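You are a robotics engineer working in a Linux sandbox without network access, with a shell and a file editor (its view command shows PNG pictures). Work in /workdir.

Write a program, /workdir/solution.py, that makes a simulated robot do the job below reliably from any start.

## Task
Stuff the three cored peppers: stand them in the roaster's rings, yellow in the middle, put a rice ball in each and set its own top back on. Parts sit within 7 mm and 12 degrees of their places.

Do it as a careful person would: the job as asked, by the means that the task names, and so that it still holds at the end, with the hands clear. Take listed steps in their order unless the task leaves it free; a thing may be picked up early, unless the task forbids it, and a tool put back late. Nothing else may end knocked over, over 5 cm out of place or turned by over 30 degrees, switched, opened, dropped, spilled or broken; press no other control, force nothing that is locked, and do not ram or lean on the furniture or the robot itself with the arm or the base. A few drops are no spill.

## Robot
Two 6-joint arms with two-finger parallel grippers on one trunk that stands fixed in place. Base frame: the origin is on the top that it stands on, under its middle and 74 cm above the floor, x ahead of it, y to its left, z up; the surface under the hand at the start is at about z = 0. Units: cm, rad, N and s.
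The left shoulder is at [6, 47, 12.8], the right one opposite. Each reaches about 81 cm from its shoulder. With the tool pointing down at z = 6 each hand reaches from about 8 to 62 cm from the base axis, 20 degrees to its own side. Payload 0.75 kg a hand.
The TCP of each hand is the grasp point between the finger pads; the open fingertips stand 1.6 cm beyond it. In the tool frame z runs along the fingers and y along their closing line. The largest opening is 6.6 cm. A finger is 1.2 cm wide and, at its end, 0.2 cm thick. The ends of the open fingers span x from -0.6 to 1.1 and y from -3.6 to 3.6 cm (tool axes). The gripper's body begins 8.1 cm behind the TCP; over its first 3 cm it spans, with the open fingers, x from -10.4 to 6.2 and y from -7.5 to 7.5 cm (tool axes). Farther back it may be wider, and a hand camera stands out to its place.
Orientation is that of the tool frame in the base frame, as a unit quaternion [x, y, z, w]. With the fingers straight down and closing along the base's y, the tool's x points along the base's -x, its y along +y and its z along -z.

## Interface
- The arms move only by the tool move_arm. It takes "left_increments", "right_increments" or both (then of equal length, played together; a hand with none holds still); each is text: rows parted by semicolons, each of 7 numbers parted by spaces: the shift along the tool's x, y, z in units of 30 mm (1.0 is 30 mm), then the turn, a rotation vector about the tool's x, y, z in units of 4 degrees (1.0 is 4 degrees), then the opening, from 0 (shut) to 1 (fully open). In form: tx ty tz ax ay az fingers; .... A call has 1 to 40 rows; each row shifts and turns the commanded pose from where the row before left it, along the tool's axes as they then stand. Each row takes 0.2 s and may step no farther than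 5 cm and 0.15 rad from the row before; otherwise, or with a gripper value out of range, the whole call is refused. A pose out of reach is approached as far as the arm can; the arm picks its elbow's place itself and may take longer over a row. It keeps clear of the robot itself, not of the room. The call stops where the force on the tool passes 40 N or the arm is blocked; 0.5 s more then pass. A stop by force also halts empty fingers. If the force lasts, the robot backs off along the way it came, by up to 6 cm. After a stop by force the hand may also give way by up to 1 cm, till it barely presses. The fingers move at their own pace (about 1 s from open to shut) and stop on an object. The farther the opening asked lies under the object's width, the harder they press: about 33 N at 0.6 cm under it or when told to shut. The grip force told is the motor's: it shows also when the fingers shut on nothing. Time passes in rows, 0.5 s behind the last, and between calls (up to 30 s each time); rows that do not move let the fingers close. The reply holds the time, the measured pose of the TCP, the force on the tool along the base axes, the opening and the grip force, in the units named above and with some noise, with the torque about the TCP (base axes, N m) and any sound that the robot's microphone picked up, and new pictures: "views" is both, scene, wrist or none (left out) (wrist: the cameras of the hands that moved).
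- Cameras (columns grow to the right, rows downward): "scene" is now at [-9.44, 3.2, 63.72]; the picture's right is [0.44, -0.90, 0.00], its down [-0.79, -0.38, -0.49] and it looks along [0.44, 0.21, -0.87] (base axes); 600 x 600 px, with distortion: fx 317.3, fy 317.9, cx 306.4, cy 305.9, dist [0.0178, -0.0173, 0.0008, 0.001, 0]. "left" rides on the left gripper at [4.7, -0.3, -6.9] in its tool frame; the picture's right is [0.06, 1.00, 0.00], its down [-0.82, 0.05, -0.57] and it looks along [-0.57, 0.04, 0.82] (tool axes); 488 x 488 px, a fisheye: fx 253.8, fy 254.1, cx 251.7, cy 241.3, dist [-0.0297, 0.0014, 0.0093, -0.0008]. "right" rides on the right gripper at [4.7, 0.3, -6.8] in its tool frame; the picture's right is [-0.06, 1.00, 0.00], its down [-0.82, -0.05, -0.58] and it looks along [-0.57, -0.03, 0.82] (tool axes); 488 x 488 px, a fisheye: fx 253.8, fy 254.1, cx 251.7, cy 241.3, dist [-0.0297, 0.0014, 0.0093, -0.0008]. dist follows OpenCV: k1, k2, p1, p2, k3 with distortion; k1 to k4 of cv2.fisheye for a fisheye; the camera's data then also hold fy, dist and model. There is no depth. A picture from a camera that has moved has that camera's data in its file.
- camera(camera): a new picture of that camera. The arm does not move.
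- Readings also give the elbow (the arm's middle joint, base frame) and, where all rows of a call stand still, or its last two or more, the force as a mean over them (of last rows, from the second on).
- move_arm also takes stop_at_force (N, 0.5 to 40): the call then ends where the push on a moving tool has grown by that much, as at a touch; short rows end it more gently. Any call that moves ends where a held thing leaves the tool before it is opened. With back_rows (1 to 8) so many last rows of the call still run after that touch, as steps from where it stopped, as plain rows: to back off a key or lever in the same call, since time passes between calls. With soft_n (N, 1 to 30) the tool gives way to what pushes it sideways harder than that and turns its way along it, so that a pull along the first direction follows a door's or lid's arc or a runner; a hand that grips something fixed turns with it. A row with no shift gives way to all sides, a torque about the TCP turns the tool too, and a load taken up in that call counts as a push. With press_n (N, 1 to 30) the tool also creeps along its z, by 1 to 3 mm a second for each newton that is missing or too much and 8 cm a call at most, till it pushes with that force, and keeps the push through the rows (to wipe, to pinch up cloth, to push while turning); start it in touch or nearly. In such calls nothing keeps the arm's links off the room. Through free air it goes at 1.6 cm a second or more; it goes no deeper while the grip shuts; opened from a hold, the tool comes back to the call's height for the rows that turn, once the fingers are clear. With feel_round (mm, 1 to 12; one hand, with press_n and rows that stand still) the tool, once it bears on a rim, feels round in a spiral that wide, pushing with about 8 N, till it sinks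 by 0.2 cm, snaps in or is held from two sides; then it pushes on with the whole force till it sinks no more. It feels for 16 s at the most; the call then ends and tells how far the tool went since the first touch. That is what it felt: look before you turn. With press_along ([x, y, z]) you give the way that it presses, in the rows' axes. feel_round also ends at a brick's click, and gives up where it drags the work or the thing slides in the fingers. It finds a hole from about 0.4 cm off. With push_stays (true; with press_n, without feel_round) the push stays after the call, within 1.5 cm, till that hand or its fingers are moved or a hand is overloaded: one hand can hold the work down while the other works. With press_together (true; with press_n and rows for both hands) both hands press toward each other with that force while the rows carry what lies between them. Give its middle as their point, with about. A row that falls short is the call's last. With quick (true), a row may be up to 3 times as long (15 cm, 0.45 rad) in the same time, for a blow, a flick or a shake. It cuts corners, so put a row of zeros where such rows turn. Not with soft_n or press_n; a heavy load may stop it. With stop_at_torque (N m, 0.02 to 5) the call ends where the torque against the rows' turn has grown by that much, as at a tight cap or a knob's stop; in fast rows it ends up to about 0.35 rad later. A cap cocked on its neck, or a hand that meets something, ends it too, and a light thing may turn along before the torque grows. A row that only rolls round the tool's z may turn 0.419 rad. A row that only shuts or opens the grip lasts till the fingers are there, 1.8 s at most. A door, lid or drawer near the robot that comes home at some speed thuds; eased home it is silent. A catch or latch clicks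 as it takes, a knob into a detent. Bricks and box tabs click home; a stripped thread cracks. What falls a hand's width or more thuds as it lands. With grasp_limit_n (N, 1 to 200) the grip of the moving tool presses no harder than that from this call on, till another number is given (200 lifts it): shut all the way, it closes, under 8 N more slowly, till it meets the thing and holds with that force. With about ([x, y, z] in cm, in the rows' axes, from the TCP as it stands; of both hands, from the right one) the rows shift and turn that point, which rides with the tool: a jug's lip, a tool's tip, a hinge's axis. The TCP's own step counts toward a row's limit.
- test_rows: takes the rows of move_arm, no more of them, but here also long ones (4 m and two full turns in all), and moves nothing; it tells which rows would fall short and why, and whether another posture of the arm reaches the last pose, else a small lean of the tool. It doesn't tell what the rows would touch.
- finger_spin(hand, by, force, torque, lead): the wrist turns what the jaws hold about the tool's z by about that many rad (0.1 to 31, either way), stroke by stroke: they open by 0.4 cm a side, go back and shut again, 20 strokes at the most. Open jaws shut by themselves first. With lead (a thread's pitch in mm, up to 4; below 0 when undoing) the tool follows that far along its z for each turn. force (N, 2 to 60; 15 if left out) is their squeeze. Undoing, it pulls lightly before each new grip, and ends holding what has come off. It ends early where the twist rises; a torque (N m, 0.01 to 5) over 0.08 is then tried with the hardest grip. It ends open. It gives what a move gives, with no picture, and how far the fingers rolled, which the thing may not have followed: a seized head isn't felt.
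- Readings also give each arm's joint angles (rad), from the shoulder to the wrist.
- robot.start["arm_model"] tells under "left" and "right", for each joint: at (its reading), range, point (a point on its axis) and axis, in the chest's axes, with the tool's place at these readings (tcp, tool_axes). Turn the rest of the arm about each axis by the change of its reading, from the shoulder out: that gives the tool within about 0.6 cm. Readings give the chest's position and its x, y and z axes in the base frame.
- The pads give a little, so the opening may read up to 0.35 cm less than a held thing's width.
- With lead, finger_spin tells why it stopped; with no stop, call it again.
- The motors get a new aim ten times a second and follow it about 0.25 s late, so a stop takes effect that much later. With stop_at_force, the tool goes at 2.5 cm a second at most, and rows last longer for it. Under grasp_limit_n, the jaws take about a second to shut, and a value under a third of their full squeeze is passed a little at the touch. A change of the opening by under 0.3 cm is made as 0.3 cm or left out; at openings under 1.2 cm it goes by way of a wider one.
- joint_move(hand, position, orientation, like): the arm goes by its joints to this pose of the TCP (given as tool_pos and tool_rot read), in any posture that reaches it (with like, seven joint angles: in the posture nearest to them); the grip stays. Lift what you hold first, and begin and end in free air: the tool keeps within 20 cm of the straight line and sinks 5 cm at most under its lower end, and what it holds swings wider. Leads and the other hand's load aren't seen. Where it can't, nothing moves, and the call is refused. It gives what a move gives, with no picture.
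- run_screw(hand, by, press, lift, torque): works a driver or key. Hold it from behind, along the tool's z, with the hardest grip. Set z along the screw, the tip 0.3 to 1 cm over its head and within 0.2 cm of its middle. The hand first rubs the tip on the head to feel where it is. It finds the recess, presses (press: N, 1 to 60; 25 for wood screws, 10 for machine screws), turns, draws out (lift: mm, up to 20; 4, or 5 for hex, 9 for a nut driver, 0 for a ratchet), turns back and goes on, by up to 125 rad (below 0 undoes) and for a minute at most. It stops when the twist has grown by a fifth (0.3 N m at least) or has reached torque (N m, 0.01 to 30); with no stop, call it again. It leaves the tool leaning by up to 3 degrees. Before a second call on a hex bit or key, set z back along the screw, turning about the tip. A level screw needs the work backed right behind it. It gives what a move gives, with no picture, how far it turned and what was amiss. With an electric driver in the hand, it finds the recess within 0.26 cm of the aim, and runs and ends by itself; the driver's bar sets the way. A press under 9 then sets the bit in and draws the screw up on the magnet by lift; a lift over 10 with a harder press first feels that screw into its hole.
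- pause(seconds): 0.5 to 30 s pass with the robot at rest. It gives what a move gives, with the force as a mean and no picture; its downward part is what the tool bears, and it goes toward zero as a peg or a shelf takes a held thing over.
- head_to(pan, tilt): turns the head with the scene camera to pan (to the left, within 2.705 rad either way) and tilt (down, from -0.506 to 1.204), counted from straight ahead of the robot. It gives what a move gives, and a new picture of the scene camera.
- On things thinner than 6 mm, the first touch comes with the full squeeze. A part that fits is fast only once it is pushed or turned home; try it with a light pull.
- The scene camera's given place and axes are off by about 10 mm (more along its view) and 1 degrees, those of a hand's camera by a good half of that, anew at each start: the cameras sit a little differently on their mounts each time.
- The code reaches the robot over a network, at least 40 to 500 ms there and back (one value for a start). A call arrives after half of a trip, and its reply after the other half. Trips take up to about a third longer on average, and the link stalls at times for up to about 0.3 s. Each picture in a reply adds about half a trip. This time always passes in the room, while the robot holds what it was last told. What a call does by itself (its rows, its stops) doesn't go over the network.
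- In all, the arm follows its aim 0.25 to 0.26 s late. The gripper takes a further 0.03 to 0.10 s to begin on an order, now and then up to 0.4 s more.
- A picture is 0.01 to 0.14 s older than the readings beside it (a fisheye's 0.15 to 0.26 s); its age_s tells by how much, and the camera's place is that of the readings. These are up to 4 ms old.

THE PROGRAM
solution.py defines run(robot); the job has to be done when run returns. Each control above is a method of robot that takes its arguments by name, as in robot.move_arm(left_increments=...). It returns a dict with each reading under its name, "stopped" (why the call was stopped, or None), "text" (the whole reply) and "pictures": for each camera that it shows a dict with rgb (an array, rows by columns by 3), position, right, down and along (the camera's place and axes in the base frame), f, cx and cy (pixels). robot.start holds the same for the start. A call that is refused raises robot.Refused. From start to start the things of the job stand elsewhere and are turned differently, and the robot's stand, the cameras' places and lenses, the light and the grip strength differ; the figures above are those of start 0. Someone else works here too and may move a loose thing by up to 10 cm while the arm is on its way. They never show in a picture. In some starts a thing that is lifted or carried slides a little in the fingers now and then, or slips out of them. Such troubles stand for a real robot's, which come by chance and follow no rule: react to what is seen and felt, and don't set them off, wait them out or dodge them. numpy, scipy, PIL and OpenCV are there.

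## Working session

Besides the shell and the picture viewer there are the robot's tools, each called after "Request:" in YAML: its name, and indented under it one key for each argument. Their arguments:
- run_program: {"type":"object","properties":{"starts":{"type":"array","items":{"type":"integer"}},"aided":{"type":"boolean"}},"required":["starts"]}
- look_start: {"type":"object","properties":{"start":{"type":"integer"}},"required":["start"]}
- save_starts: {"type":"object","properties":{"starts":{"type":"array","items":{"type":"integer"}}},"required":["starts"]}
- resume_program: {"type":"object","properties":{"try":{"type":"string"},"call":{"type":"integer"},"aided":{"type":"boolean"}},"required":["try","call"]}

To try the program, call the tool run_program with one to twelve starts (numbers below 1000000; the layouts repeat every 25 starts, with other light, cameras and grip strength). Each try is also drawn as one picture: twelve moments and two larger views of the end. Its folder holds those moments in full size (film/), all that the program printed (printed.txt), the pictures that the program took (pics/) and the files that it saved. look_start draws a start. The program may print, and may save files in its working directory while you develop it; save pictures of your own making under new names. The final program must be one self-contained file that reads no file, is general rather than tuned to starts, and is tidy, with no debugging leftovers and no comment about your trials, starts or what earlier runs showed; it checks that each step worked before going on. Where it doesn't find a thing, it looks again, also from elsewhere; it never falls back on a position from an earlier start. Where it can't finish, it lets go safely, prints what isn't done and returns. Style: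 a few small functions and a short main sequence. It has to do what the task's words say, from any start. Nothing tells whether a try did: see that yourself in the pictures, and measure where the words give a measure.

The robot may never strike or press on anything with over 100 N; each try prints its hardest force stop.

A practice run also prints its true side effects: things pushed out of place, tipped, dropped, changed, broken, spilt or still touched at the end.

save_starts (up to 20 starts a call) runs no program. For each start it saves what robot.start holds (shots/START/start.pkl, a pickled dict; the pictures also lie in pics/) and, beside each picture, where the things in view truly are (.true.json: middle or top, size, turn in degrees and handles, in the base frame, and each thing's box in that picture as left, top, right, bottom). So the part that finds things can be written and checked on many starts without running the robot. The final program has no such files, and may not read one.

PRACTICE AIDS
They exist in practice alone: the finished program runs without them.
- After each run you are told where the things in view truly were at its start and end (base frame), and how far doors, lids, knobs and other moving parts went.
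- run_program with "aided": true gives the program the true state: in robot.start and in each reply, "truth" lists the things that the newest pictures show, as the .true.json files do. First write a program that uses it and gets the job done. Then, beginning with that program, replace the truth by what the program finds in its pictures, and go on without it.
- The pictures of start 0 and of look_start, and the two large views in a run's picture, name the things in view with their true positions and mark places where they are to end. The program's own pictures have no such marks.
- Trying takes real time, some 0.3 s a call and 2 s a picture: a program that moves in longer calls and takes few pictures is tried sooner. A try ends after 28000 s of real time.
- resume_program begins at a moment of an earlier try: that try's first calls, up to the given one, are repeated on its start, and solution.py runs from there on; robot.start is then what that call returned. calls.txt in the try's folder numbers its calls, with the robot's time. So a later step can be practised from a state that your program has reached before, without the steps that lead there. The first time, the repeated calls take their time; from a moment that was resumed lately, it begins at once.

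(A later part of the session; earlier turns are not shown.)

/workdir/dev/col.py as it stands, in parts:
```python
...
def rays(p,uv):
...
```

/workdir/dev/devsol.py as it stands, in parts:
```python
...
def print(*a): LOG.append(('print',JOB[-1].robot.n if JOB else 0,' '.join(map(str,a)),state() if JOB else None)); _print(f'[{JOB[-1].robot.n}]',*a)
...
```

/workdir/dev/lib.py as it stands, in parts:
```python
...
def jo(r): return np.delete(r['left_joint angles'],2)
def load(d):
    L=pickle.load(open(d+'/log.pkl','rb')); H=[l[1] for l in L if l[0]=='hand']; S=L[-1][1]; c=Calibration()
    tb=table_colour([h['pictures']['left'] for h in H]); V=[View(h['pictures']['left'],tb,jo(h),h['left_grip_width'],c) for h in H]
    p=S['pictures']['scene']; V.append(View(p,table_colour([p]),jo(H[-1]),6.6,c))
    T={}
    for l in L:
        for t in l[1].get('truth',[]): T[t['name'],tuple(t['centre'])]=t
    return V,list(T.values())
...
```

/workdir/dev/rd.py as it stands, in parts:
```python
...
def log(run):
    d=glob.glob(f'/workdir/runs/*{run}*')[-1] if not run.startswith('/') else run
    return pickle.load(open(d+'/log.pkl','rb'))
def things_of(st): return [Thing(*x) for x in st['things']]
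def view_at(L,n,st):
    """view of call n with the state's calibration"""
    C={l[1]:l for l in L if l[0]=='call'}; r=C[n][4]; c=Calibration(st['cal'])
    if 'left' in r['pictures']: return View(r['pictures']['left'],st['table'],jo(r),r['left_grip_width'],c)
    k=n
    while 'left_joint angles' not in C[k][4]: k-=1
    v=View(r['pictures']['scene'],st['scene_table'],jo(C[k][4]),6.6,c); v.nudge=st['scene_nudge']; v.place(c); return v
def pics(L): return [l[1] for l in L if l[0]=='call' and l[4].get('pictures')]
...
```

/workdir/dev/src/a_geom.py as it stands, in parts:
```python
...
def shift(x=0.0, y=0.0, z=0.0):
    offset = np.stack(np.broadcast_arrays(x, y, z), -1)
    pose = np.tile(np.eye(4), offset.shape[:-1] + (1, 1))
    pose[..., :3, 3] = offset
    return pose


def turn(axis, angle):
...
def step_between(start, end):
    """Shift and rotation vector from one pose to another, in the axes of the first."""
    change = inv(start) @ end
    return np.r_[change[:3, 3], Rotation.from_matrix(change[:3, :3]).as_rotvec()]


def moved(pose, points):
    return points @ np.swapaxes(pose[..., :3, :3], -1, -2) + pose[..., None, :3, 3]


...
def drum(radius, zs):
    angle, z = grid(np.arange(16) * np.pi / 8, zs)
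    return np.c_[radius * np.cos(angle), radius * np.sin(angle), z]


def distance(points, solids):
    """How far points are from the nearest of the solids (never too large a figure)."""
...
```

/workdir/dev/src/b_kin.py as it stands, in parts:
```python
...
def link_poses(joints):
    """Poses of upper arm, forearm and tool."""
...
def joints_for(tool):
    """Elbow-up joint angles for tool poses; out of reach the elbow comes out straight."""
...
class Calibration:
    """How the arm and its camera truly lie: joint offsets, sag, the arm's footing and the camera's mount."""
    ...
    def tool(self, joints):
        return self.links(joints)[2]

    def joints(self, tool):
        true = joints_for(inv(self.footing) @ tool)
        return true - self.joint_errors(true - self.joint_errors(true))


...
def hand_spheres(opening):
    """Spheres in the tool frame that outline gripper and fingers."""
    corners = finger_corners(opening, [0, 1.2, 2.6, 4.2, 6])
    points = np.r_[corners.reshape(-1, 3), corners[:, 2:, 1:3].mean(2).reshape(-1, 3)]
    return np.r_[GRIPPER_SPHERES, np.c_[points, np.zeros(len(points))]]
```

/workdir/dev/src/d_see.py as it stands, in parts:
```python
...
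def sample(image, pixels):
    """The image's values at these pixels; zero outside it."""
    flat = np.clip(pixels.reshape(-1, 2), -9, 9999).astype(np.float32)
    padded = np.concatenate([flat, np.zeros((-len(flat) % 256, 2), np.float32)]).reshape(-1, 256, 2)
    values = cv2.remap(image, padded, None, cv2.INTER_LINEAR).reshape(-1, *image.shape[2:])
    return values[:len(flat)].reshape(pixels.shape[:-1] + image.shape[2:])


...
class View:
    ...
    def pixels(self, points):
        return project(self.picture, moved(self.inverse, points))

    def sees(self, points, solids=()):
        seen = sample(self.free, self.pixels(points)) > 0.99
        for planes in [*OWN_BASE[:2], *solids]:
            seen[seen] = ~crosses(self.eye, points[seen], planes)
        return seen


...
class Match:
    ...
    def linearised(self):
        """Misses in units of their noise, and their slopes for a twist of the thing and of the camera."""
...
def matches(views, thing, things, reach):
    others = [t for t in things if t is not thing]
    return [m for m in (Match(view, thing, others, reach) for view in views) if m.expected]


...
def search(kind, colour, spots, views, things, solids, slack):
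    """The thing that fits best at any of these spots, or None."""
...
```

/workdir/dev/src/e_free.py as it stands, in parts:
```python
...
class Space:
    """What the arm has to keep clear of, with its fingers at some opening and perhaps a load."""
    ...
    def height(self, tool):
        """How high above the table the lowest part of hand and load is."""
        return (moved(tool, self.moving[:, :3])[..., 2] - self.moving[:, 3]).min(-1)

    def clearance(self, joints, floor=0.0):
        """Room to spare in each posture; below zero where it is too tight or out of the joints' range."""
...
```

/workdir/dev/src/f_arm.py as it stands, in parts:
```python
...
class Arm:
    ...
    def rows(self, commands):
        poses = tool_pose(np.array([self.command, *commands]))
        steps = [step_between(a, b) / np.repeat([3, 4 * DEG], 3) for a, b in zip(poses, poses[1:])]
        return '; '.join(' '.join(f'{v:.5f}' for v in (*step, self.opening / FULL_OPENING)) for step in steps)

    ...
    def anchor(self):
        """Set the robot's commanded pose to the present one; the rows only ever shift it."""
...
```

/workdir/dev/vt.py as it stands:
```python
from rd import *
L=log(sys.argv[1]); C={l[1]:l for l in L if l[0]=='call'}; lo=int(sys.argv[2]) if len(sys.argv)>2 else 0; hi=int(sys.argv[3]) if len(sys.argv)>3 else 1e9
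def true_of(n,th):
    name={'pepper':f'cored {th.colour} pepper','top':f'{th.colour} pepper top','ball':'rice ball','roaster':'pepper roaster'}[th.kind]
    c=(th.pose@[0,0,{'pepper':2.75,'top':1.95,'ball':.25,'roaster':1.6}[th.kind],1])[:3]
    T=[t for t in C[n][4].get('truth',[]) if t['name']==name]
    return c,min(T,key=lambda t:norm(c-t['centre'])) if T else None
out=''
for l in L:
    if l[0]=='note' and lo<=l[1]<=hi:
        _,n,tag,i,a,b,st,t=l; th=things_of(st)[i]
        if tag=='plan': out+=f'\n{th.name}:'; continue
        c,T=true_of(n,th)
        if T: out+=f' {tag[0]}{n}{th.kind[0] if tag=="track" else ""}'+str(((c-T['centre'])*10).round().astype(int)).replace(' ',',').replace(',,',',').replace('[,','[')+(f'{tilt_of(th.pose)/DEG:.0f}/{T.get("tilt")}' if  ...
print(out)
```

Request:
run_program:
  starts: [0,1,5,20]
  aided: true

```text
start 0: the program ran to its end; ended at 1021 s after 386 calls; force stops 0; side effects: none; picture: runs/011_start0/film.png
truly, at the start (base frame, cm): pepper roaster middle [23.6, 11.0, 1.6], turned 180.0 degrees; cored red pepper middle [31.7, 44.0, 3.8], turned -102.0 degrees; rice ball middle [27.9, -5.5, 2.3], turned -81.0 degrees; red pepper top middle [22.6, 25.5, 2.0], turned 61.0 degrees; cored yellow pepper middle [32.5, 27.9, 2.8], turned 25.0 degrees; rice ball middle [34.6, -3.3, 2.3], turned -11.0 degrees; yellow pepper top middle [22.6, 50.4, 3.0], turned -120.0 degrees; cored green pepper middle [42.5, 23.7, 2.8], turned 172.0 degrees; rice ball middle [41.7, -3.2, 2.3], turned 59.0 degrees; green pepper top middle [17.8, 38.2, 2.6], turned 43.0 degrees; oblong plate middle [34.7, -3.8, 0.6], turned -81.0 degrees; bamboo chopping board middle [32.8, 42.1, 0.5], turned -90.0 degrees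; green pepper wedge middle [32.4, -25.6, 2.3], turned 110.0 degrees; red pepper wedge middle [25.0, -25.8, 2.3], turned -110.0 degrees; yellow pepper wedge middle [39.9, -25.8, 2.3], turned -65.0 degrees; leaflet middle [58.2, 13.9, 13.3], turned -90.0 degrees
truly, at the end (base frame, cm): pepper roaster middle [23.6, 11.0, 1.6], turned 180.0 degrees; cored red pepper middle [15.4, 10.9, 3.2], turned 178.0 degrees; red pepper top middle [15.4, 10.8, 7.9], turned -1.0 degrees; cored yellow pepper middle [23.4, 10.8, 3.2], turned -1.0 degrees; yellow pepper top middle [23.3, 10.6, 7.9], turned 178.0 degrees; cored green pepper middle [31.7, 10.8, 3.2], turned 177.0 degrees; green pepper top middle [31.7, 10.8, 7.9], turned -88.0 degrees; bamboo chopping board middle [32.8, 42.1, 0.5], turned -90.0 degrees; orange pepper wedge middle [32.2, -33.6, 2.3], turned 70.0 degrees; green pepper wedge middle [24.7, -33.4, 2.3], turned -75.0 degrees; green pepper wedge middle [40.1, -33.2, 2.3], turned -120.0 degrees; freezer caddy middle [30.8, -52.1, 1.1], turned -90.0 degrees; leaflet middle [58.2, 13.9, 13.3], turned -90.0 degrees; small white chopping board middle [32.3, -29.6, 0.5], turned -90.0 degrees; green pepper wedge middle [32.4, -25.6, 2.3], turned 110.0 degrees; red pepper wedge middle [25.0, -25.8, 2.3], turned -110.0 degrees
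[386] Done.
t=1021 calls=386 cpu=28

start 1: the program ran to its end; ended at 410 s after 139 calls; force stops 0; side effects: none; picture: runs/011_start1/film.png
truly, at the start (base frame, cm): pepper roaster middle [27.5, 16.9, 1.6], turned 158.0 degrees; cored red pepper middle [20.0, 45.7, 3.8], turned 119.0 degrees; rice ball middle [18.7, -12.0, 2.3], turned -82.0 degrees; red pepper top middle [53.5, 43.6, 2.0], turned -149.0 degrees; cored yellow pepper middle [13.7, 33.0, 2.7], turned 89.0 degrees; rice ball middle [25.5, -10.0, 2.3], turned -12.0 degrees; yellow pepper top middle [39.1, 35.5, 3.0], turned 16.0 degrees; cored green pepper middle [27.4, 56.2, 2.8], turned 112.0 degrees; rice ball middle [32.5, -10.0, 2.3], turned 58.0 degrees; green pepper top middle [37.1, 52.8, 2.6], turned 62.0 degrees; leaflet middle [58.2, -52.1, 13.3], turned -90.0 degrees; freezer caddy middle [30.8, -52.1, 1.1], turned -90.0 degrees; green pepper wedge middle [40.1, -33.2, 2.3], turned -120.0 degrees; orange pepper wedge middle [32.3, -33.6, 2.3], turned 70.0 degrees; green pepper wedge middle [24.8, -33.4, 2.3], turned -75.0 degrees; small white chopping board middle [32.3, -29.6, 0.5], turned -90.0 degrees
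truly, at the end (base frame, cm): pepper roaster middle [27.5, 16.9, 1.6], turned 158.0 degrees; cored red pepper middle [20.0, 45.7, 3.8], turned 119.0 degrees; rice ball middle [18.7, -12.0, 2.3], turned -82.0 degrees; red pepper top middle [53.5, 43.6, 2.0], turned -149.0 degrees; cored yellow pepper middle [13.8, 32.9, 2.7], turned 90.0 degrees; rice ball middle [25.5, -10.0, 2.3], turned -12.0 degrees; yellow pepper top middle [39.1, 35.5, 3.0], turned 16.0 degrees; cored green pepper middle [27.4, 56.2, 2.8], turned 112.0 degrees; rice ball middle [32.5, -10.0, 2.3], turned 58.0 degrees; green pepper top middle [37.1, 52.8, 2.6], turned 62.0 degrees; orange pepper wedge middle [32.3, -33.6, 2.3], turned 70.0 degrees; green pepper wedge middle [24.8, -33.4, 2.3], turned -75.0 degrees; green pepper wedge middle [40.1, -33.2, 2.3], turned -120.0 degrees; freezer caddy middle [30.8, -52.1, 1.1], turned -90.0 degrees; small white chopping board middle [32.3, -29.6, 0.5], turned -90.0 degrees; green pepper wedge middle [32.4, -25.6, 2.3], turned 110.0 degrees
[56] Looking again: the hand does not get to the yellow pepper
[81] Looking again: the hand does not get to the yellow pepper
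[106] Looking again: the hand does not get to the yellow pepper
[131] Looking again: the hand does not get to the red pepper
[134] Looking again: row 1 steps farther than a row can; nothing moved
[137] While leaving: row 1 steps farther than a row can; nothing moved
[139] Not done: yellow pepper: not in its ring; yellow pepper: no rice ball; yellow pepper: top not on; red pepper: not in its ring; red pepper: top not on; green pepper: not in its ring; green pepper: no rice ball; green pepper: top not on
t=410 calls=139 cpu=22

start 5: the program ran to its end; ended at 863 s after 347 calls; force stops 0; side effects: none; picture: runs/011_start5/film.png
truly, at the start (base frame, cm): pepper roaster middle [39.0, 14.6, 1.6], turned -68.0 degrees; cored red pepper middle [48.1, 39.3, 3.8], turned 84.0 degrees; rice ball middle [32.8, -9.3, 2.3], turned -84.0 degrees; red pepper top middle [29.4, 46.6, 3.0], turned 41.0 degrees; cored yellow pepper middle [19.7, 20.2, 2.8], turned -8.0 degrees; rice ball middle [39.7, -7.6, 2.3], turned -14.0 degrees; yellow pepper top middle [15.1, 31.2, 2.0], turned 144.0 degrees; cored green pepper middle [42.9, 46.9, 3.8], turned 175.0 degrees; rice ball middle [46.8, -7.9, 2.3], turned 56.0 degrees; green pepper top middle [64.8, 49.0, 2.0], turned -20.0 degrees; oblong plate middle [39.7, -8.1, 0.6], turned -84.0 degrees; red pepper wedge middle [30.0, -25.8, 2.3], turned -110.0 degrees; green pepper wedge middle [37.4, -25.6, 2.3], turned 110.0 degrees; yellow pepper wedge middle [44.9, -25.8, 2.3], turned -65.0 degrees; bamboo chopping board middle [38.3, 46.0, 0.5], turned -89.0 degrees; small white chopping board middle [37.3, -29.6, 0.5], turned -90.0 degrees
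truly, at the end (base frame, cm): pepper roaster middle [39.0, 14.6, 1.6], turned -68.0 degrees; cored red pepper middle [35.8, 22.1, 3.2], turned 115.0 degrees; red pepper top middle [36.0, 22.0, 7.9], turned 25.0 degrees; cored yellow pepper middle [39.0, 14.3, 3.2], turned 22.0 degrees; yellow pepper top middle [39.0, 14.4, 7.9], turned 111.0 degrees; cored green pepper middle [41.9, 7.2, 3.2], turned 113.0 degrees; green pepper top middle [41.8, 7.2, 7.9], turned -63.0 degrees; green pepper wedge middle [29.7, -33.4, 2.3], turned -75.0 degrees; orange pepper wedge middle [37.2, -33.6, 2.3], turned 70.0 degrees; bamboo chopping board middle [38.3, 46.0, 0.5], turned -89.0 degrees; freezer caddy middle [35.8, -52.1, 1.1], turned -90.0 degrees; green pepper wedge middle [45.1, -33.2, 2.3], turned -120.0 degrees; small white chopping board middle [37.3, -29.6, 0.5], turned -90.0 degrees; red pepper wedge middle [30.0, -25.8, 2.3], turned -110.0 degrees; green pepper wedge middle [37.4, -25.6, 2.3], turned 110.0 degrees; leaflet middle [63.2, 13.9, 13.3], turned -90.0 degrees
[208] Looking again: the yellow top is not where it was
[347] Done.
t=862 calls=347 cpu=24

start 20: the program ran to its end; ended at 798 s after 354 calls; force stops 0; side effects: none; picture: runs/011_start20/film.png
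truly, at the start (base frame, cm): pepper roaster middle [35.5, 17.0, 1.6], turned -89.0 degrees; cored red pepper middle [19.3, 18.5, 2.8], turned 175.0 degrees; rice ball middle [27.8, -5.3, 2.3], turned -114.0 degrees; red pepper top middle [48.3, 49.9, 3.0], turned -37.0 degrees; cored yellow pepper middle [24.4, 27.8, 2.8], turned -148.0 degrees; rice ball middle [34.6, -7.3, 2.3], turned -44.0 degrees; yellow pepper top middle [20.8, 46.8, 2.5], turned -178.0 degrees; cored green pepper middle [27.5, 55.6, 3.2], turned -116.0 degrees; rice ball middle [40.5, -11.0, 2.3], turned 26.0 degrees; green pepper top middle [46.6, 13.4, 2.0], turned 2.0 degrees; oblong plate middle [34.4, -7.7, 0.6], turned -114.0 degrees; red pepper wedge middle [30.0, -25.8, 2.3], turned -110.0 degrees; bamboo chopping board middle [36.6, 43.1, 0.5], turned -96.0 degrees; green pepper wedge middle [37.4, -25.6, 2.3], turned 110.0 degrees; yellow pepper wedge middle [44.9, -25.8, 2.3], turned -65.0 degrees; small white chopping board middle [37.3, -29.6, 0.5], turned -90.0 degrees
truly, at the end (base frame, cm): pepper roaster middle [35.5, 17.0, 1.6], turned -89.0 degrees; cored red pepper middle [35.6, 25.1, 3.2], turned -175.0 degrees; red pepper top middle [35.8, 25.1, 7.9], turned 9.0 degrees; cored yellow pepper middle [35.7, 17.0, 3.2], turned -178.0 degrees; yellow pepper top middle [35.6, 16.8, 7.9], turned 92.0 degrees; cored green pepper middle [35.5, 8.9, 3.2], turned -180.0 degrees; green pepper top middle [35.5, 9.0, 7.9], turned -2.0 degrees; bamboo chopping board middle [36.6, 43.1, 0.5], turned -96.0 degrees; green pepper wedge middle [29.7, -33.4, 2.3], turned -75.0 degrees; orange pepper wedge middle [37.2, -33.6, 2.3], turned 70.0 degrees; freezer caddy middle [35.8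, -52.1, 1.1], turned -90.0 degrees; leaflet middle [62.9, 18.6, 13.3], turned -91.0 degrees; green pepper wedge middle [45.1, -33.2, 2.3], turned -120.0 degrees; small white chopping board middle [37.3, -29.6, 0.5], turned -90.0 degrees; red pepper wedge middle [30.0, -25.8, 2.3], turned -110.0 degrees; green pepper wedge middle [37.4, -25.6, 2.3], turned 110.0 degrees
[354] Done.
t=798 calls=354 cpu=21
```

```bash
cd /workdir/dev; python rd.py 011_start1 | cut -c1-400; python rd.py 011_start5 180 250 | cut -c1-500; python vt.py 011_start5 200 240; python rd.py 011_start0 | grep -o '^\[[0-9]*\] t=[^:]*\|in\[[^]]*\]\|W[0-9]*([^)]*)' | tr '\n' ' '; python - <<'E'
from rd import *
L=log('011_start1'); C={l[1]:l for l in L if l[0]=='call'}
for l in L:
    if l[0]=='note' and l[2]=='plan':
        _,n,tag,i,a,b,st,t=l; c=Calibration(st['cal']); T=things_of(st)[i].pose@a; print(n,'goal',c.joints(T),T[:3,3])
        if n<50 or n>110:
          for k in range(n+2,n+18,1 if n>110 else 2):
            r=C[k][4]
            if 'left_joint angles' in r and k<=max(C): print('  ',k,jo(r),step_between(c.tool(jo(r)),T)[:3],r['left_ft_force'])
E
```

```text
 in[] in[0.1 0. ] in[0. 0. 0.] in[] in[0.1 0. ] in[0. 0. 0.]
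[41] t=153 yellow pepper cost 6.6 tilt 43: t46p(1.3/3 0.82) t54p(1.2/1 0.83)
[56] Looking again: the hand does not get to the yellow pepper c67r(0.6/0 0.86) c67t(4.8/5 0.70) c67p(1.2/1 0.82) c67p(1.3/3 0.90) c67p(4.3/7 0.69) c67b(1.2/0 0.54) c67b(2.8/0 0.52) in[] in[] in[]
[67] t=224 yellow pepper cost 6.6 tilt 43: t71p(1.3/2 0.87) t79p(0.4/0 0.72)
[81] Looking again: the hand does not get to the yellow pepper c92r(1.3/0 0.49) c92t(1.7/1 0.80) c92t(2.6/9 0.85) c92t(6.5/5 0.88) c92p(0.9/2 0.81) c92p(1.0/2 0.82) c92p(4.0/8 0.77) in[] in[0.2 0. ] in[]
[92] t=292 yellow pepper cost 8.7 tilt 43: t96p(0.5/2 0.87) t104p(0.9/0 0.69)
[106] Looking again: the hand does not get to the yellow pepper c117r(0.5/0 0.50) c117t(1.0/2 0.83) c117t(0.9/1 0.82) c117t(0.5/0 0.85) c117p(0.9/2 0.81) c117p(0.3/1 0.83) c117p(1.2/6 0.70) in[] in[0.3 0. ] in[]
[117] t=355 red pepper cost 1.2 tilt 11: t121p(0.7/1 0.81) t129p(0.9/1 0.83)
[131] Looking again: the hand does not get to the red pepper
[134] Looking again: row 1 steps farther than a row can; nothing moved
[137] While leaving: row 1 steps farther than a row can; nothing moved
[139] Not done: yellow pepper: not in its ring; yellow pepper: no rice ball; yellow pepper: top not on; red pepper: not in its ring; red pepper: top not on; green pepper: not in its ring; green pepper: no rice ball; green pepper: top not on
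 t182b(0.3/0 0.79) h187(1.9/0 0.72) h189(0.4/0 0.65) t189p(0.5/1 0.81) h191(0.6/0 0.77) h197(0.2/0 0.75) PUT199[-0.   0.8 -1.7]/0.3 in[0.5 0.6]
[205] t=480 yellow top cost 1.1 tilt 26: t208t(0.0/0 0.00)
[208] Looking again: the yellow top is not where it was c219r(11.5/3 0.33) c244r(1.2/0 0.40) c244t(0.0/0 0.00) c244t(0.1/0 0.91) c244t(0.1/1 0.88) c244p(0.5/0 0.81) c244p(1.0/1 0.83) c244p(1.6/1 0.74) in[0.9 0.8 0.9] in[0.9 0.6 0.9] in[0.6 0.9]
[244] t=602 red top cost 0.2 tilt 3: t248t(0.9/0 0.88)
 i205[1,6,0]2/0
yellow top: t208t[65,21,0]0/0 c219[-12,,5,,0]
in[0.] in[0.1 0.  0. ] in[0. 0. 0.] in[0.1 0.  0.  0. ] in[0. 0. 0. 0.] in[0. 0. 0. 0. 0.] [40] t=153 red pepper cost 0.6 tilt 1 [72] t=238 green pepper cost 0.7 tilt 0 [101] t=303 yellow pepper cost 0.6 tilt 1 [133] t=378 rice ball cost 2.1 tilt 10 in[0.7 0.8] [165] t=449 rice ball cost 2.5 tilt 20 in[0.7 0.9] [196] t=514 rice ball cost 2.0 tilt 10 W216(108,0.48) in[0.7 0.6] [229] t=583 yellow top cost 0.3 tilt 4 [267] t=679 red top cost 0.1 tilt 0 W281(24,0.47) [301] t=766 green top cost 1.2 tilt 24 in[] in[] in[] [342] t=891 green top cost 0.2 tilt 4 in[] in[] in[] 41 goal [ 1.95 -0.03  2.59 -0.59  1.19 -0.71] [10.8  32.4   3.49]
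   43 [1.35 0.19 1.97 0.31 1.46 0.87] [-2.74 13.57  6.44] [1.8, -5.7, -1.1]
   45 [ 2.05 -0.09  2.48 -0.5   1.36 -0.73] [ 0.22 -0.1   4.72] [0.3, -1.1, 1.3]
   47 [ 2.03 -0.11  2.52 -0.53  1.32 -0.69] [-0.17 -0.04  3.72] [-3.1, -2.7, -0.7]
   49 [ 1.99 -0.07  2.57 -0.58  1.21 -0.66] [ 0.09 -0.52  1.39] [-3.5, -7.9, 5.0]
   51 [ 1.99 -0.06  2.57 -0.59  1.21 -0.65] [ 0.02 -0.54  1.31] [-3.7, -8.9, 5.0]
   53 [ 2.   -0.05  2.57 -0.6   1.22 -0.65] [-0.06 -0.59  1.31] [-3.5, -9.3, -1.5]
   55 [ 1.98 -0.05  2.57 -0.59  1.22 -0.67] [-0.07 -0.48  1.19] [-2.4, -4.5, 2.2]
   57 [ 1.99 -0.04  2.56 -0.59  1.23 -0.67] [-0.12 -0.46  1.22] [-2.9, -6.8, 2.5]
67 goal [ 1.94 -0.06  2.6  -0.62  1.18  2.48] [11.32 32.25  3.83]
92 goal [ 1.93 -0.05  2.6  -0.62  1.19  2.31] [11.4  32.25  3.83]
117 goal [-0.02 -0.46  2.61  0.05  1.12  0.51] [19.75 45.77  6.26]
   119 [-0.02 -0.61  2.46  0.04  1.36  0.54] [-0.32  0.5   6.42] [-0.5, 0.4, 1.7]
   120 [-0.04 -0.6   2.49  0.05  1.35  0.51] [-0.78  0.06  5.42] [0.5, -0.1, 2.4]
   121 [-0.04 -0.6   2.5   0.05  1.35  0.5 ] [-0.85  0.08  5.33] [-0.7, -0.9, 1.9]
   122 [-0.05 -0.58  2.52  0.04  1.32  0.48] [-0.73 -0.22  4.45] [0.0, 0.4, 2.5]
   123 [-0.05 -0.58  2.52  0.04  1.31  0.48] [-0.58 -0.16  4.42] [-2.2, -0.6, -0.3]
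   124 [-0.03 -0.6   2.57  0.05  1.27  0.5 ] [-1.   -0.07  3.34] [0.0, 0.5, 2.1]
   125 [-0.03 -0.6   2.57  0.05  1.27  0.5 ] [-1.   -0.07  3.34] [0.0, 0.7, 2.8]
   126 [-0.04 -0.65  2.57  0.06  1.32  0.48] [-2.02 -0.38  4.  ] [-0.6, 0.0, 0.8]
   127 [-0.03 -0.66  2.57  0.06  1.32  0.5 ] [-2.12 -0.28  4.08] [0.3, 0.3, 1.8]
   128 [-0.03 -0.66  2.57  0.06  1.33  0.48] [-2.21 -0.33  4.14] [-0.8, -0.2, 1.9]
   129 [-0.03 -0.66  2.57  0.06  1.33  0.48] [-2.19 -0.33  4.11] [0.0, 0.1, 1.6]
   130 [-0.03 -0.68  2.57  0.06  1.32  0.49] [-2.06 -0.27  4.12] [0.2, -0.2, 1.2]
   131 [-0.04 -0.68  2.58  0.06  1.32  0.47] [-2.04 -0.36  4.11] [0.4, 1.3, 2.1]
   132 [-0.04 -0.68  2.58  0.06  1.32  0.47] [-2.09 -0.39  4.04] [-0.1, 0.9, 2.1]
   133 [-0.04 -0.68  2.58  0.06  1.32  0.47] [-2.09 -0.39  4.04] [-1.1, 1.1, 1.8]Traceback (most recent call last):
  File "<stdin>", line 8, in <module>
KeyError: 134
```

```bash
cd /workdir/dev; python rd.py 011_start0 300 390 | cut -c1-600;  python vt.py 011_start0 300 390; python - <<'E'
from rd import *
st=pickle.load(open('/workdir/shots/0/start.pkl','rb')); print([ (j['range']) for j in st['arm_model']['left']['joints']] if 'joints' in st['arm_model']['left'] else st['arm_model']['left'].keys())
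L=log('011_start5')
for a,b in((208,219),(219,244)):
    st=[l for l in L if l[0]=='note' and l[1]==b][-1][6]; S=things_of(st); V=[view_at(L,n,st) for n in pics(L) if a<n<b]
    for m in matches(V,S[0],S,.15):
        rim=m.points[:,2]<2.5; g=np.exp(-.5*(m.linearised()[0]/2)**2); print(f'd{norm(m.view.eye-S[0].middle):.0f} exp {m.expected} rim {g[rim].sum():.0f}/{rim.sum()} wire {g[~rim].sum():.0f}/{(~rim).sum()}',end=' | ')
    print()
E
cat > /workdir/solution.py <<'E'
for f in ('a_geom','b_kin','e_free','f_arm'): exec(open(f'/workdir/dev/src/{f}.py').read())
def run(robot):
    robot.joint_move(hand='right',position=[32,-42,25],orientation=[0,1,0,0])
    arm=Arm(robot); arm.anchor(); q0=arm.command; out=open('probe.txt','w')
    def probe(tag,a,b):
        path=list(np.linspace(q0,a,8)[1:])+list(np.linspace(a,b,31)[1:])
        r=robot.test_rows(left_increments=arm.rows(path)); out.write(f'{tag} {a} {b} {[k for k in r if k!="text"]} {r["text"]}\n')
    probe('elbow',np.array([0,-.46,2.4,0,1.3,.5]),np.array([0,-.46,2.7,0,1.,.5]))
    probe('elbow2',np.array([1,-.1,2.4,0,.6,.5]),np.array([1,-.1,2.7,0,.3,.5]))
    probe('elbow3',np.array([1,-.8,2.4,0,.6,.5]),np.array([1,-.8,2.7,0,.6,.5]))
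    probe('yellow',np.array([1.95,-.13,2.45,-.59,1.25,-.7]),np.array([1.95,.02,2.6,-.59,1.19,-.7]))
    probe('wrist',np.array([.5,-.3,2,0,1.9,.5]),np.array([.5,-.3,2,0,2.2,.5]))
    probe('wrist2',np.array([.5,-.3,2.3,0,1.7,0]),np.array([.5,-.3,2.3,0,2.0,0]))
    probe('wrist3',np.array([.5,-.3,2.3,0,1.7,3.]),np.array([.5,-.3,2.3,0,2.0,3.]))
    probe('straight',np.array([.5,.7,.7,0,1.4,0.]),np.array([.5,.9,.4,0,1.4,0]))
    probe('waist',np.array([1.9,.2,1.9,0,1.1,0.]),np.array([2.5,.2,1.9,0,1.1,0]))
E
```

```text
 t301t(1.7/1 0.79)
[301] t=766 green top cost 1.2 tilt 24: t305t(1.6/1 0.76) t309t(0.9/1 0.87) h312(0.5/4 0.81) h315(1.9/4 0.58) t315p(2.3/0 0.83) h317(0.8/2 0.66) h323(1.0/2 0.85) PUT325[ 0.2 -1.  -2.2]/0.2 t334t(2.8/2 0.60) c342r(2.1/0 0.55) c342t(1.0/2 0.65) c342t(1.2/2 0.64) c342t(0.5/7 0.61) c342p(0.5/6 0.55) c342p(1.2/8 0.63) c342p(0.6/3 0.55) in[] in[] in[]
[342] t=891 green top cost 0.2 tilt 4: t346t(1.9/1 0.64) t351t(0.8/0 0.58) h354(1.6/4 0.68) h356(2.1/2 0.59) t356p(0.9/6 0.76) h358(1.3/3 0.73) h364(1.6/6 0.68) PUT366[-0.6 -0.4 -1.9]/0.5 t374t(2.8/5 0.72) c381r(0.4/0 0.45) c381t(0.9/1 0.72) c381t(1.2/2 0.73) c381t(0.2/0 0.73) c381p(1.5/3 0.47) c381p(1.7/2 0.63) c381p(0.3/4 0.47) in[] in[] in[]
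[386] Done.
 t301t[2,-4,1]1/0
green top: t305t[7,-4,1]10/15 t309t[7,-4,0]10/15 h312[7,-3,0]11/13 h315[1,-6,1]4/3 w315[0,-5,-1] t315p[1,-6,-1]0/0 h317[2,-7,1]1/3 w317[0,-5,-1] h323[0,-7,1]2/4 w323[0,-5,-1] p325[2,-7,1]0/2 t334t[1,-5,1]1/0 c342[2,-4,0] c342[2,-4,1]3/0 c342[3,-3,1]2/0 c342[1,-5,1]1/0 c342[2,-4,0]1/0 c342[1,-5,-1]0/0 c342[2,-4,-1]1/0 i342[2,-4,0]1/0 i342[1,-5,-1]0/0 i342[2,-4,-1]1/0
green top: t346t[3,-5,1]1/0 t351t[2,-5,1]1/0 h354[2,-6,1]2/1 w354[2,-4,0] h356[1,-7,0]1/3 w356[2,-4,0] t356p[2,-5,-1]0/0 h358[1,-6,-1]2/4 w358[2,-4,0] h364[2,-6,-1]3/3 w364[2,-4,0] p366[2,-5,-1]0/5 t374t[1,-5,1]1/0 c381[2,-4,0] c381[2,-4,1]3/0 c381[3,-2,1]2/0 c381[0,-5,1]1/0 c381[2,-2,-1]1/0 c381[1,-4,0]0/0 c381[2,-4,-1]2/0 i381[2,-2,-1]1/0 i381[1,-4,0]0/0 i381[2,-4,-1]2/0
dict_keys(['at', 'range', 'point', 'axis', 'slides', 'tcp', 'tool_axes'])
d42 exp 50 rim 5/7 wire 12/23 | d35 exp 6 rim 2/6 wire 0/0 | d19 exp 12 rim 0/0 wire 0/0 | 
d30 exp 148 rim 59/69 wire 17/29 | d41 exp 14 rim 13/13 wire 0/0 | d46 exp 49 rim 21/24 wire 8/17 | d45 exp 79 rim 8/13 wire 10/26 | d41 exp 27 rim 0/0 wire 2/10 | d25 exp 53 rim 19/20 wire 12/20 | d25 exp 127 rim 60/68 wire 1/9 | d32 exp 42 rim 12/16 wire 13/19 | d40 exp 36 rim 17/18 wire 4/10 | d38 exp 93 rim 16/18 wire 22/46 | d27 exp 155 rim 52/61 wire 13/16 | 
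```

Request:
run_program:
  starts: [1]
  aided: true

```text
start 1: the program ran to its end; ended at 6 s after 11 calls; force stops 0; side effects: none; picture: runs/012_start1/film.png
truly, at the start (base frame, cm): pepper roaster middle [27.5, 16.9, 1.6], turned 158.0 degrees; cored red pepper middle [20.0, 45.7, 3.8], turned 119.0 degrees; rice ball middle [18.7, -12.0, 2.3], turned -82.0 degrees; red pepper top middle [53.5, 43.6, 2.0], turned -149.0 degrees; cored yellow pepper middle [13.7, 33.0, 2.7], turned 89.0 degrees; rice ball middle [25.5, -10.0, 2.3], turned -12.0 degrees; yellow pepper top middle [39.1, 35.5, 3.0], turned 16.0 degrees; cored green pepper middle [27.4, 56.2, 2.8], turned 112.0 degrees; rice ball middle [32.5, -10.0, 2.3], turned 58.0 degrees; green pepper top middle [37.1, 52.8, 2.6], turned 62.0 degrees; leaflet middle [58.2, -52.1, 13.3], turned -90.0 degrees; freezer caddy middle [30.8, -52.1, 1.1], turned -90.0 degrees; green pepper wedge middle [40.1, -33.2, 2.3], turned -120.0 degrees; orange pepper wedge middle [32.3, -33.6, 2.3], turned 70.0 degrees; green pepper wedge middle [24.8, -33.4, 2.3], turned -75.0 degrees; small white chopping board middle [32.3, -29.6, 0.5], turned -90.0 degrees
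truly, at the end (base frame, cm): pepper roaster middle [27.5, 16.9, 1.6], turned 158.0 degrees; cored red pepper middle [20.0, 45.7, 3.8], turned 119.0 degrees; rice ball middle [18.7, -12.0, 2.3], turned -82.0 degrees; red pepper top middle [53.5, 43.6, 2.0], turned -149.0 degrees; cored yellow pepper middle [13.7, 33.0, 2.7], turned 89.0 degrees; rice ball middle [25.5, -10.0, 2.3], turned -12.0 degrees; yellow pepper top middle [39.1, 35.5, 3.0], turned 16.0 degrees; cored green pepper middle [27.4, 56.2, 2.8], turned 112.0 degrees; rice ball middle [32.5, -10.0, 2.3], turned 58.0 degrees; green pepper top middle [37.1, 52.8, 2.6], turned 62.0 degrees; orange pepper wedge middle [32.3, -33.6, 2.3], turned 70.0 degrees; green pepper wedge middle [24.8, -33.4, 2.3], turned -75.0 degrees; green pepper wedge middle [40.1, -33.2, 2.3], turned -120.0 degrees; freezer caddy middle [30.8, -52.1, 1.1], turned -90.0 degrees; small white chopping board middle [32.3, -29.6, 0.5], turned -90.0 degrees; green pepper wedge middle [32.4, -25.6, 2.3], turned 110.0 degrees
```

```bash
cd /workdir; cut -c1-700 runs/012_start1/probe.txt
```

```text
elbow [ 0.   -0.46  2.4   0.    1.3   0.5 ] [ 0.   -0.46  2.7   0.    1.    0.5 ] ['stopped', 'left hand would fall short', 'truth', 'pictures'] left hand would fall short: row 33, 35, 36, 37 (row 33: the arm would meet the robot's body; short by 0.4 cm and 0.0 rad; no clear posture reaches the last pose from here)
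elbow2 [ 1.  -0.1  2.4  0.   0.6  0.5] [ 1.  -0.1  2.7  0.   0.3  0.5] ['stopped', 'every row is in reach', 'truth', 'pictures'] every row is in reach
elbow3 [ 1.  -0.8  2.4  0.   0.6  0.5] [ 1.  -0.8  2.7  0.   0.6  0.5] ['stopped', 'every row is in reach', 'truth', 'pictures'] every row is in reach
yellow [ 1.95 -0.13  2.45 -0.59  1.25 -0.7 ] [ 1.95  0.02  2.6  -0.59  1.19 -0.7 ] ['stopped', 'left hand would fall short', 'truth', 'pictures'] left hand would fall short: row 30, 31, 32, 33, 34, 35, 36, 37 (row 30: the arm would meet the robot's body; short by 0.5 cm and 0.017 rad; no clear posture reaches the last pose from here; it does with the tool turned by [0.192, 0.0, 0.175] rad about the base axes)
wrist [ 0.5 -0.3  2.   0.   1.9  0.5] [ 0.5 -0.3  2.   0.   2.2  0.5] ['stopped', 'every row is in reach', 'truth', 'pictures'] every row is in reach
wrist2 [ 0.5 -0.3  2.3  0.   1.7  0. ] [ 0.5 -0.3  2.3  0.   2.   0. ] ['stopped', 'every row is in reach', 'truth', 'pictures'] every row is in reach
wrist3 [ 0.5 -0.3  2.3  0.   1.7  3. ] [ 0.5 -0.3  2.3  0.   2.   3. ] ['stopped', 'every row is in reach', 'truth', 'pictures'] every row is in reach
straight [0.5 0.7 0.7 0.  1.4 0. ] [0.5 0.9 0.4 0.  1.4 0. ] ['stopped', 'every row is in reach', 'truth', 'pictures'] every row is in reach
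waist [1.9 0.2 1.9 0.  1.1 0. ] [2.5 0.2 1.9 0.  1.1 0. ] ['stopped', 'left hand would fall short', 'truth', 'pictures'] left hand would fall short: row 7, 8, 9, 10, 11, 12, 13, 14, 15, 16, 17, 18, 19, 20, 21, 22, 23, 24, 25, 26, 27, 28, 29, 30, 31, 32, 33, 34, 35, 36, 37 (row 7: the arm would meet the robot's body; short by 8.6 cm and 0.262 rad; another posture of the arm reaches the last pose)
```

```bash
cd /workdir; cat > solution.py <<'E'
import pickle,re
for f in ('a_geom','b_kin','e_free','f_arm'): exec(open(f'/workdir/dev/src/{f}.py').read())
def run(robot):
    robot.joint_move(hand='right',position=[32,-42,25],orientation=[0,1,0,0])
    arm=Arm(robot); arm.anchor(); q0=arm.command; out=[]; rng=np.random.default_rng(1); sp=Space(Calibration(),[HEAD_POLE],[],6.6)
    while len(out)<450:
        az=rng.uniform(0,6.28); T=shift(rng.uniform(-6,28),rng.uniform(-8,66),rng.uniform(3,16))@turn(Z,az)@turn(Y,rng.uniform(0,1.05))@turn(Z,rng.uniform(0,6.28))@DOWN
        b=joints_for(T)
        if sp.height(T)<1 or not -2.5<sp.clearance(b,-9)<1.5: continue
        for k in range(20):
            d=rng.normal(size=3); d[2]=abs(d[2])*.5; a=joints_for(shift(*d/norm(d)*9)@T)
            if sp.clearance(a,-9)>4 and abs(a-b).max()<.8 and sp.clearance(np.linspace(q0,a,20),-9).min()>3.5: break
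        else: continue
        path=np.r_[np.linspace(q0,a,11)[1:],np.linspace(a,b,31)[1:]]
        try: r=robot.test_rows(left_increments=arm.rows(list(path)))
        except robot.Refused: continue
        out.append((path,r['text']))
    pickle.dump(out,open('rays.pkl','wb'))
E
```

```text
(no output)
```

Request:
run_program:
  starts: [12]
  aided: true

```text
start 12: the program ran to its end; ended at 29 s after 452 calls; force stops 0; side effects: none; picture: runs/013_start12/film.png
truly, at the start (base frame, cm): pepper roaster middle [35.8, 28.5, 1.6], turned -12.0 degrees; cored red pepper middle [47.8, 68.5, 2.8], turned -41.0 degrees; rice ball middle [20.7, 9.2, 2.3], turned -120.0 degrees; red pepper top middle [19.0, 57.4, 3.0], turned 21.0 degrees; cored yellow pepper middle [20.4, 42.7, 2.8], turned -174.0 degrees; rice ball middle [27.3, 6.6, 2.3], turned -50.0 degrees; yellow pepper top middle [40.8, 43.1, 2.0], turned 150.0 degrees; cored green pepper middle [58.2, 59.9, 2.8], turned 4.0 degrees; rice ball middle [32.8, 2.2, 2.3], turned 20.0 degrees; green pepper top middle [40.3, 53.3, 3.0], turned -95.0 degrees; mixed pepper tub middle [43.3, -55.6, 2.7], turned -90.0 degrees; freezer caddy middle [35.8, -37.1, 1.1], turned -90.0 degrees; green pepper tub middle [29.8, -55.6, 2.7], turned -90.0 degrees; leaflet middle [63.2, -37.1, 13.3], turned -90.0 degrees; orange pepper wedge middle [37.3, -18.6, 2.3], turned 70.0 degrees; green pepper wedge middle [45.1, -18.2, 2.3], turned -120.0 degrees
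truly, at the end (base frame, cm): pepper roaster middle [35.8, 28.5, 1.6], turned -12.0 degrees; cored red pepper middle [47.8, 68.5, 2.8], turned -41.0 degrees; rice ball middle [20.7, 9.2, 2.3], turned -120.0 degrees; red pepper top middle [19.0, 57.4, 3.0], turned 21.0 degrees; cored yellow pepper middle [20.4, 42.7, 2.8], turned -174.0 degrees; rice ball middle [27.3, 6.6, 2.3], turned -50.0 degrees; yellow pepper top middle [40.8, 43.1, 2.0], turned 150.0 degrees; cored green pepper middle [58.2, 59.9, 2.8], turned 4.0 degrees; rice ball middle [32.8, 2.2, 2.3], turned 20.0 degrees; green pepper top middle [40.3, 53.3, 3.0], turned -95.0 degrees; freezer caddy middle [35.8, -37.1, 1.1], turned -90.0 degrees; green pepper tub middle [29.8, -55.6, 2.7], turned -90.0 degrees; mixed pepper tub middle [43.3, -55.6, 2.7], turned -90.0 degrees; green pepper wedge middle [29.8, -18.4, 2.3], turned -75.0 degrees; orange pepper wedge middle [37.3, -18.6, 2.3], turned 70.0 degrees; leaflet middle [62.9, 31.5, 13.3], turned -89.0 degrees
```

```bash
cd /workdir/dev; cat > u6.py <<'E'
from lib import *
import re,collections
R=pickle.load(open(glob.glob('/workdir/runs/013*/rays.pkl')[0],'rb')); B=[];F=[]; why=collections.Counter()
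for path,text in R:
    m=re.search(r'row (\d+).*?\(row \d+: ([^;]*); short by ([\d.]+) cm',text)
    if not m: F+=list(path[10::3])+[path[-1]]; why['ok']+=1; continue
    k=int(m[1])-1; why[m[2],k>10]+=1
    if k>10 and 'body' in m[2]: B.append(path[k]); F+=list(path[10:k-1:3])+[path[max(k-2,10)]]
B=np.array(B);F=np.array(F); pickle.dump((B,F),open('/tmp/bf.pkl','wb')); print(why)
H=hand_spheres(6.6)
def parts(q):
    u,f,t=link_poses(q); P=moved(t,H[:,:3]); return np.stack([distance(P,[s])-H[:,3] for s in OWN_BASE+[HEAD_POLE]]+[distance(moved(inv(u),P),[UPPER_ARM_BOX])-H[:,3]],1)
D=parts(B); G=collections.defaultdict(list)
for d in D:
    s,h=np.unravel_index(d.argmin(),d.shape); G[int(s),['rail','fish','wrist','d405','finger'][int(np.searchsorted([7,9,13,16],h,'right'))]].append(d.min())
for k in sorted(G): print(k,len(G[k]),np.percentile(G[k],[0,25,50,75,90,100]))
E
python u6.py
```

```text
Counter({'ok': 356, ("the arm would meet the robot's body", True): 94})
(0, 'finger') 6 [0.24 1.05 1.48 2.02 2.4  2.69]
(1, 'd405') 9 [-0.55  0.21  0.79  1.69  2.2   2.82]
(1, 'finger') 49 [-2.27 -0.19  0.95  1.75  2.6   3.42]
(1, 'fish') 5 [-0.69  0.32  0.37  0.47  0.5   0.51]
(1, 'rail') 21 [-1.48  0.18  0.83  1.46  1.76  2.51]
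(1, 'wrist') 3 [-0.16 -0.12 -0.09  0.25  0.45  0.59]
(2, 'finger') 1 [0.5 0.5 0.5 0.5 0.5 0.5]
```

```bash
cd /workdir/dev; cat > u7.py <<'E'
from lib import *
from scipy.optimize import least_squares
B,F=pickle.load(open('/tmp/bf.pkl','rb')); H=hand_spheres(6.6)
def pts(q):
    u,f,t=link_poses(q); P=moved(t,H[:,:3]); w=shift(*SHOULDER[:2])@turn(Z,-q[:,0]); return P-[6,47,0],moved(inv(w),P),moved(inv(u),P)
def sd(P,lo,hi):
    d=np.maximum(lo-P,P-hi); return norm(np.maximum(d,0),axis=-1)+np.minimum(d.max(-1),0)
PB,PF=pts(B),pts(F); keep=norm(PF[0][:,:,:2],axis=2).min(1)<18; PF=[p[keep] for p in PF]
grp=np.searchsorted([7,9,13,16],np.arange(len(H)),'right')
def parts(p,P):
    r=H[:,3]+np.r_[p[11:15],0][grp]; rad=np.stack([norm(P[0][...,:2],axis=-1),P[0][...,2]],-1)
    return np.stack([sd(rad,np.array([-9,-9]),p[0:2]),sd(rad,np.array([-9,-9]),p[2:4]),sd(P[1],np.array([-p[4],-p[5],0]),p[4:7]),sd(P[2],np.array([-p[7],-p[8],0]),np.array([p[7],p[8],32])),sd(P[0],np.array([-20,-p[9],0]),np.array([0,p[9],p[10]]))],1)-r
p0=np.array([12,3.5,8.5,9,5,7,17,3.5,4.5,8,9,0,0,0,0.])
def res(p): return np.r_[parts(p,PB).min((1,2)),.7*np.minimum(parts(p,PF).min((1,2)),0),.15*(p-p0)]
best=min((least_squares(res,p0+np.random.default_rng(k).normal(size=15)*1.5*(k>0)*(np.arange(15)<11),loss='soft_l1',f_scale=.5,max_nfev=30) for k in range(5)),key=lambda r:r.cost); p=best.x; print(p)
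D=parts(p,PB); print(np.percentile(D.min((1,2)),[0,5,25,50,75,95,100]),np.percentile(parts(p,PF).min((1,2)),[0,1,5]),np.bincount(D.min(2).argmin(1)))
for k in np.argsort(D.min((1,2)))[-6:]:
    s,h=np.unravel_index(D[k].argmin(),D[k].shape); print(D[k].min().round(1),s,grp[h],PB[0][k,h],PB[1][k,h],B[k])
print(parts(p,pts(np.array([[-.03,-.6,2.57,.05,1.27,.5],[1.99,-.05,2.57,-.59,1.21,-.65],[0,-.46,2.66,0,1.04,.5]]))).min(2))
E
python u7.py
```

```text
[11.93  3.46 10.66  8.79  3.69  6.39 13.32  4.21  5.02 10.47  8.28  0.07 -0.76 -0.   -0.76]
[-0.93 -0.66 -0.17  0.03  0.3   0.7   0.93] [-0.82 -0.06  0.47] [ 1 73  0  9 11]
0.7 1 4 [8.63 7.34 8.47] [10.84 -3.3   8.47] [-1.   -0.69  2.69  0.01  1.15  2.9 ]
0.7 1 4 [9.34 6.52 8.13] [10.56 -4.29  8.13] [-1.   -0.04  2.37  0.28  1.51  1.1 ]
0.8 1 4 [9.42 6.46 8.47] [11.38  1.    8.47] [-0.51 -0.73  2.6  -0.2   1.39 -2.76]
0.8 1 3 [10.79 -8.18  8.29] [12.   -6.29  8.29] [ 0.17 -0.1   2.72  1.5   0.84  1.77]
0.9 1 4 [10.48  4.84  8.51] [11.48 -1.2   8.51] [-0.54 -0.12  2.39  0.07  1.4  -1.35]
0.9 1 4 [10.98  3.71  7.46] [11.14  3.18  7.46] [-0.05  0.01  2.34 -0.24  1.52 -1.01]
[[ 4.38  0.4   4.95  5.2   9.96]
 [ 0.9   0.56  5.47  6.07  0.86]
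 [ 0.13 -0.05  5.6   6.33  9.41]]
```

```bash
cd /workdir/dev
python - <<'E'
from rd import *
L=log('011_start1'); C={l[1]:l for l in L if l[0]=='call'}
base=set(C[119][4])
for k in C:
    ex={x:C[k][4][x] for x in set(C[k][4])-base}
    if ex and k in (49,50,124,126,130): print(k,ex)
for r in ('011_start0','011_start5','011_start20','011_start1'):
    L=log(r); print(r,[(l[1],x) for l in L if l[0]=='call' for x in set(l[4])-base if 'short' in x][:3])
    out=[]
    for l in L:
        if l[0]=='note' and l[2]=='into' and l[4] and max(l[4])>.12:
            st=l[6]; S=things_of(st)
            if l[3] is None: continue
            p=S[l[3]]; pts=moved(p.pose,drum(.9,(BALL_SEAT+1.3,))); best=[]
            for n in [n for n in pics(L) if n<=l[1]][-4:]:
                v=view_at(L,n,st); e=(inv(p.pose)@v.pose)[:3,3]-[0,0,BALL_SEAT]
                if .75*norm(e)<e[2] and norm(e)<32 and v.sees(pts).all(): best.append(f"{sample(v.likeness['rice'],v.pixels(pts)).mean():.2f}/{sample(v.likeness['rice']*(1-v.likeness[p.colour]),v.pixels(pts)).mean():.2f}")
            out.append(f'{p.colour[0]} '+','.join(best[-2:]))
    print(out)
E
sed -n 120,126p ../runs/011_start1/calls.txt | cut -c1-200
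```

```text
49 {'left hand out of reach, approached as far as the arm can': "row 10 (row 10: the arm would meet the robot's body; short by 0.3 cm and 0.0 rad)"}
50 {'left hand out of reach, approached as far as the arm can': "row 1 (row 1: the arm would meet the robot's body; short by 0.7 cm and 0.017 rad)"}
124 {'left hand out of reach, approached as far as the arm can': "row 7 (row 7: the arm would meet the robot's body; short by 0.4 cm and 0.0 rad)"}
126 {'left hand out of reach, approached as far as the arm can': "row 3 (row 3: the arm would meet the robot's body; short by 0.7 cm and 0.017 rad)"}
011_start0 []
['r 0.71/0.70,0.80/0.79', 'g 0.75/0.75,0.91/0.90', 'y 0.72/0.72,0.56/0.56']
011_start5 []
['r ', 'y 0.65/0.65,0.80/0.80', 'r 0.69/0.68,0.75/0.74', 'g 0.49/0.48,0.58/0.58', 'y 0.90/0.90', 'r 0.92/0.92', 'g 0.89/0.89']
011_start20 []
['y 0.72/0.72,0.67/0.66', 'r 0.72/0.72,0.66/0.65', 'g 0.75/0.75,0.67/0.67']
011_start1 []
['r 0.24/0.01,0.02/0.01', 'r 0.27/0.02,0.02/0.01']
120 369.1 s move_arm
121 370.4 s move_arm
122 372.4 s move_arm
123 373.8 s move_arm
124 376.1 s move_arm
125 377.1 s move_arm
126 378.6 s move_arm
```

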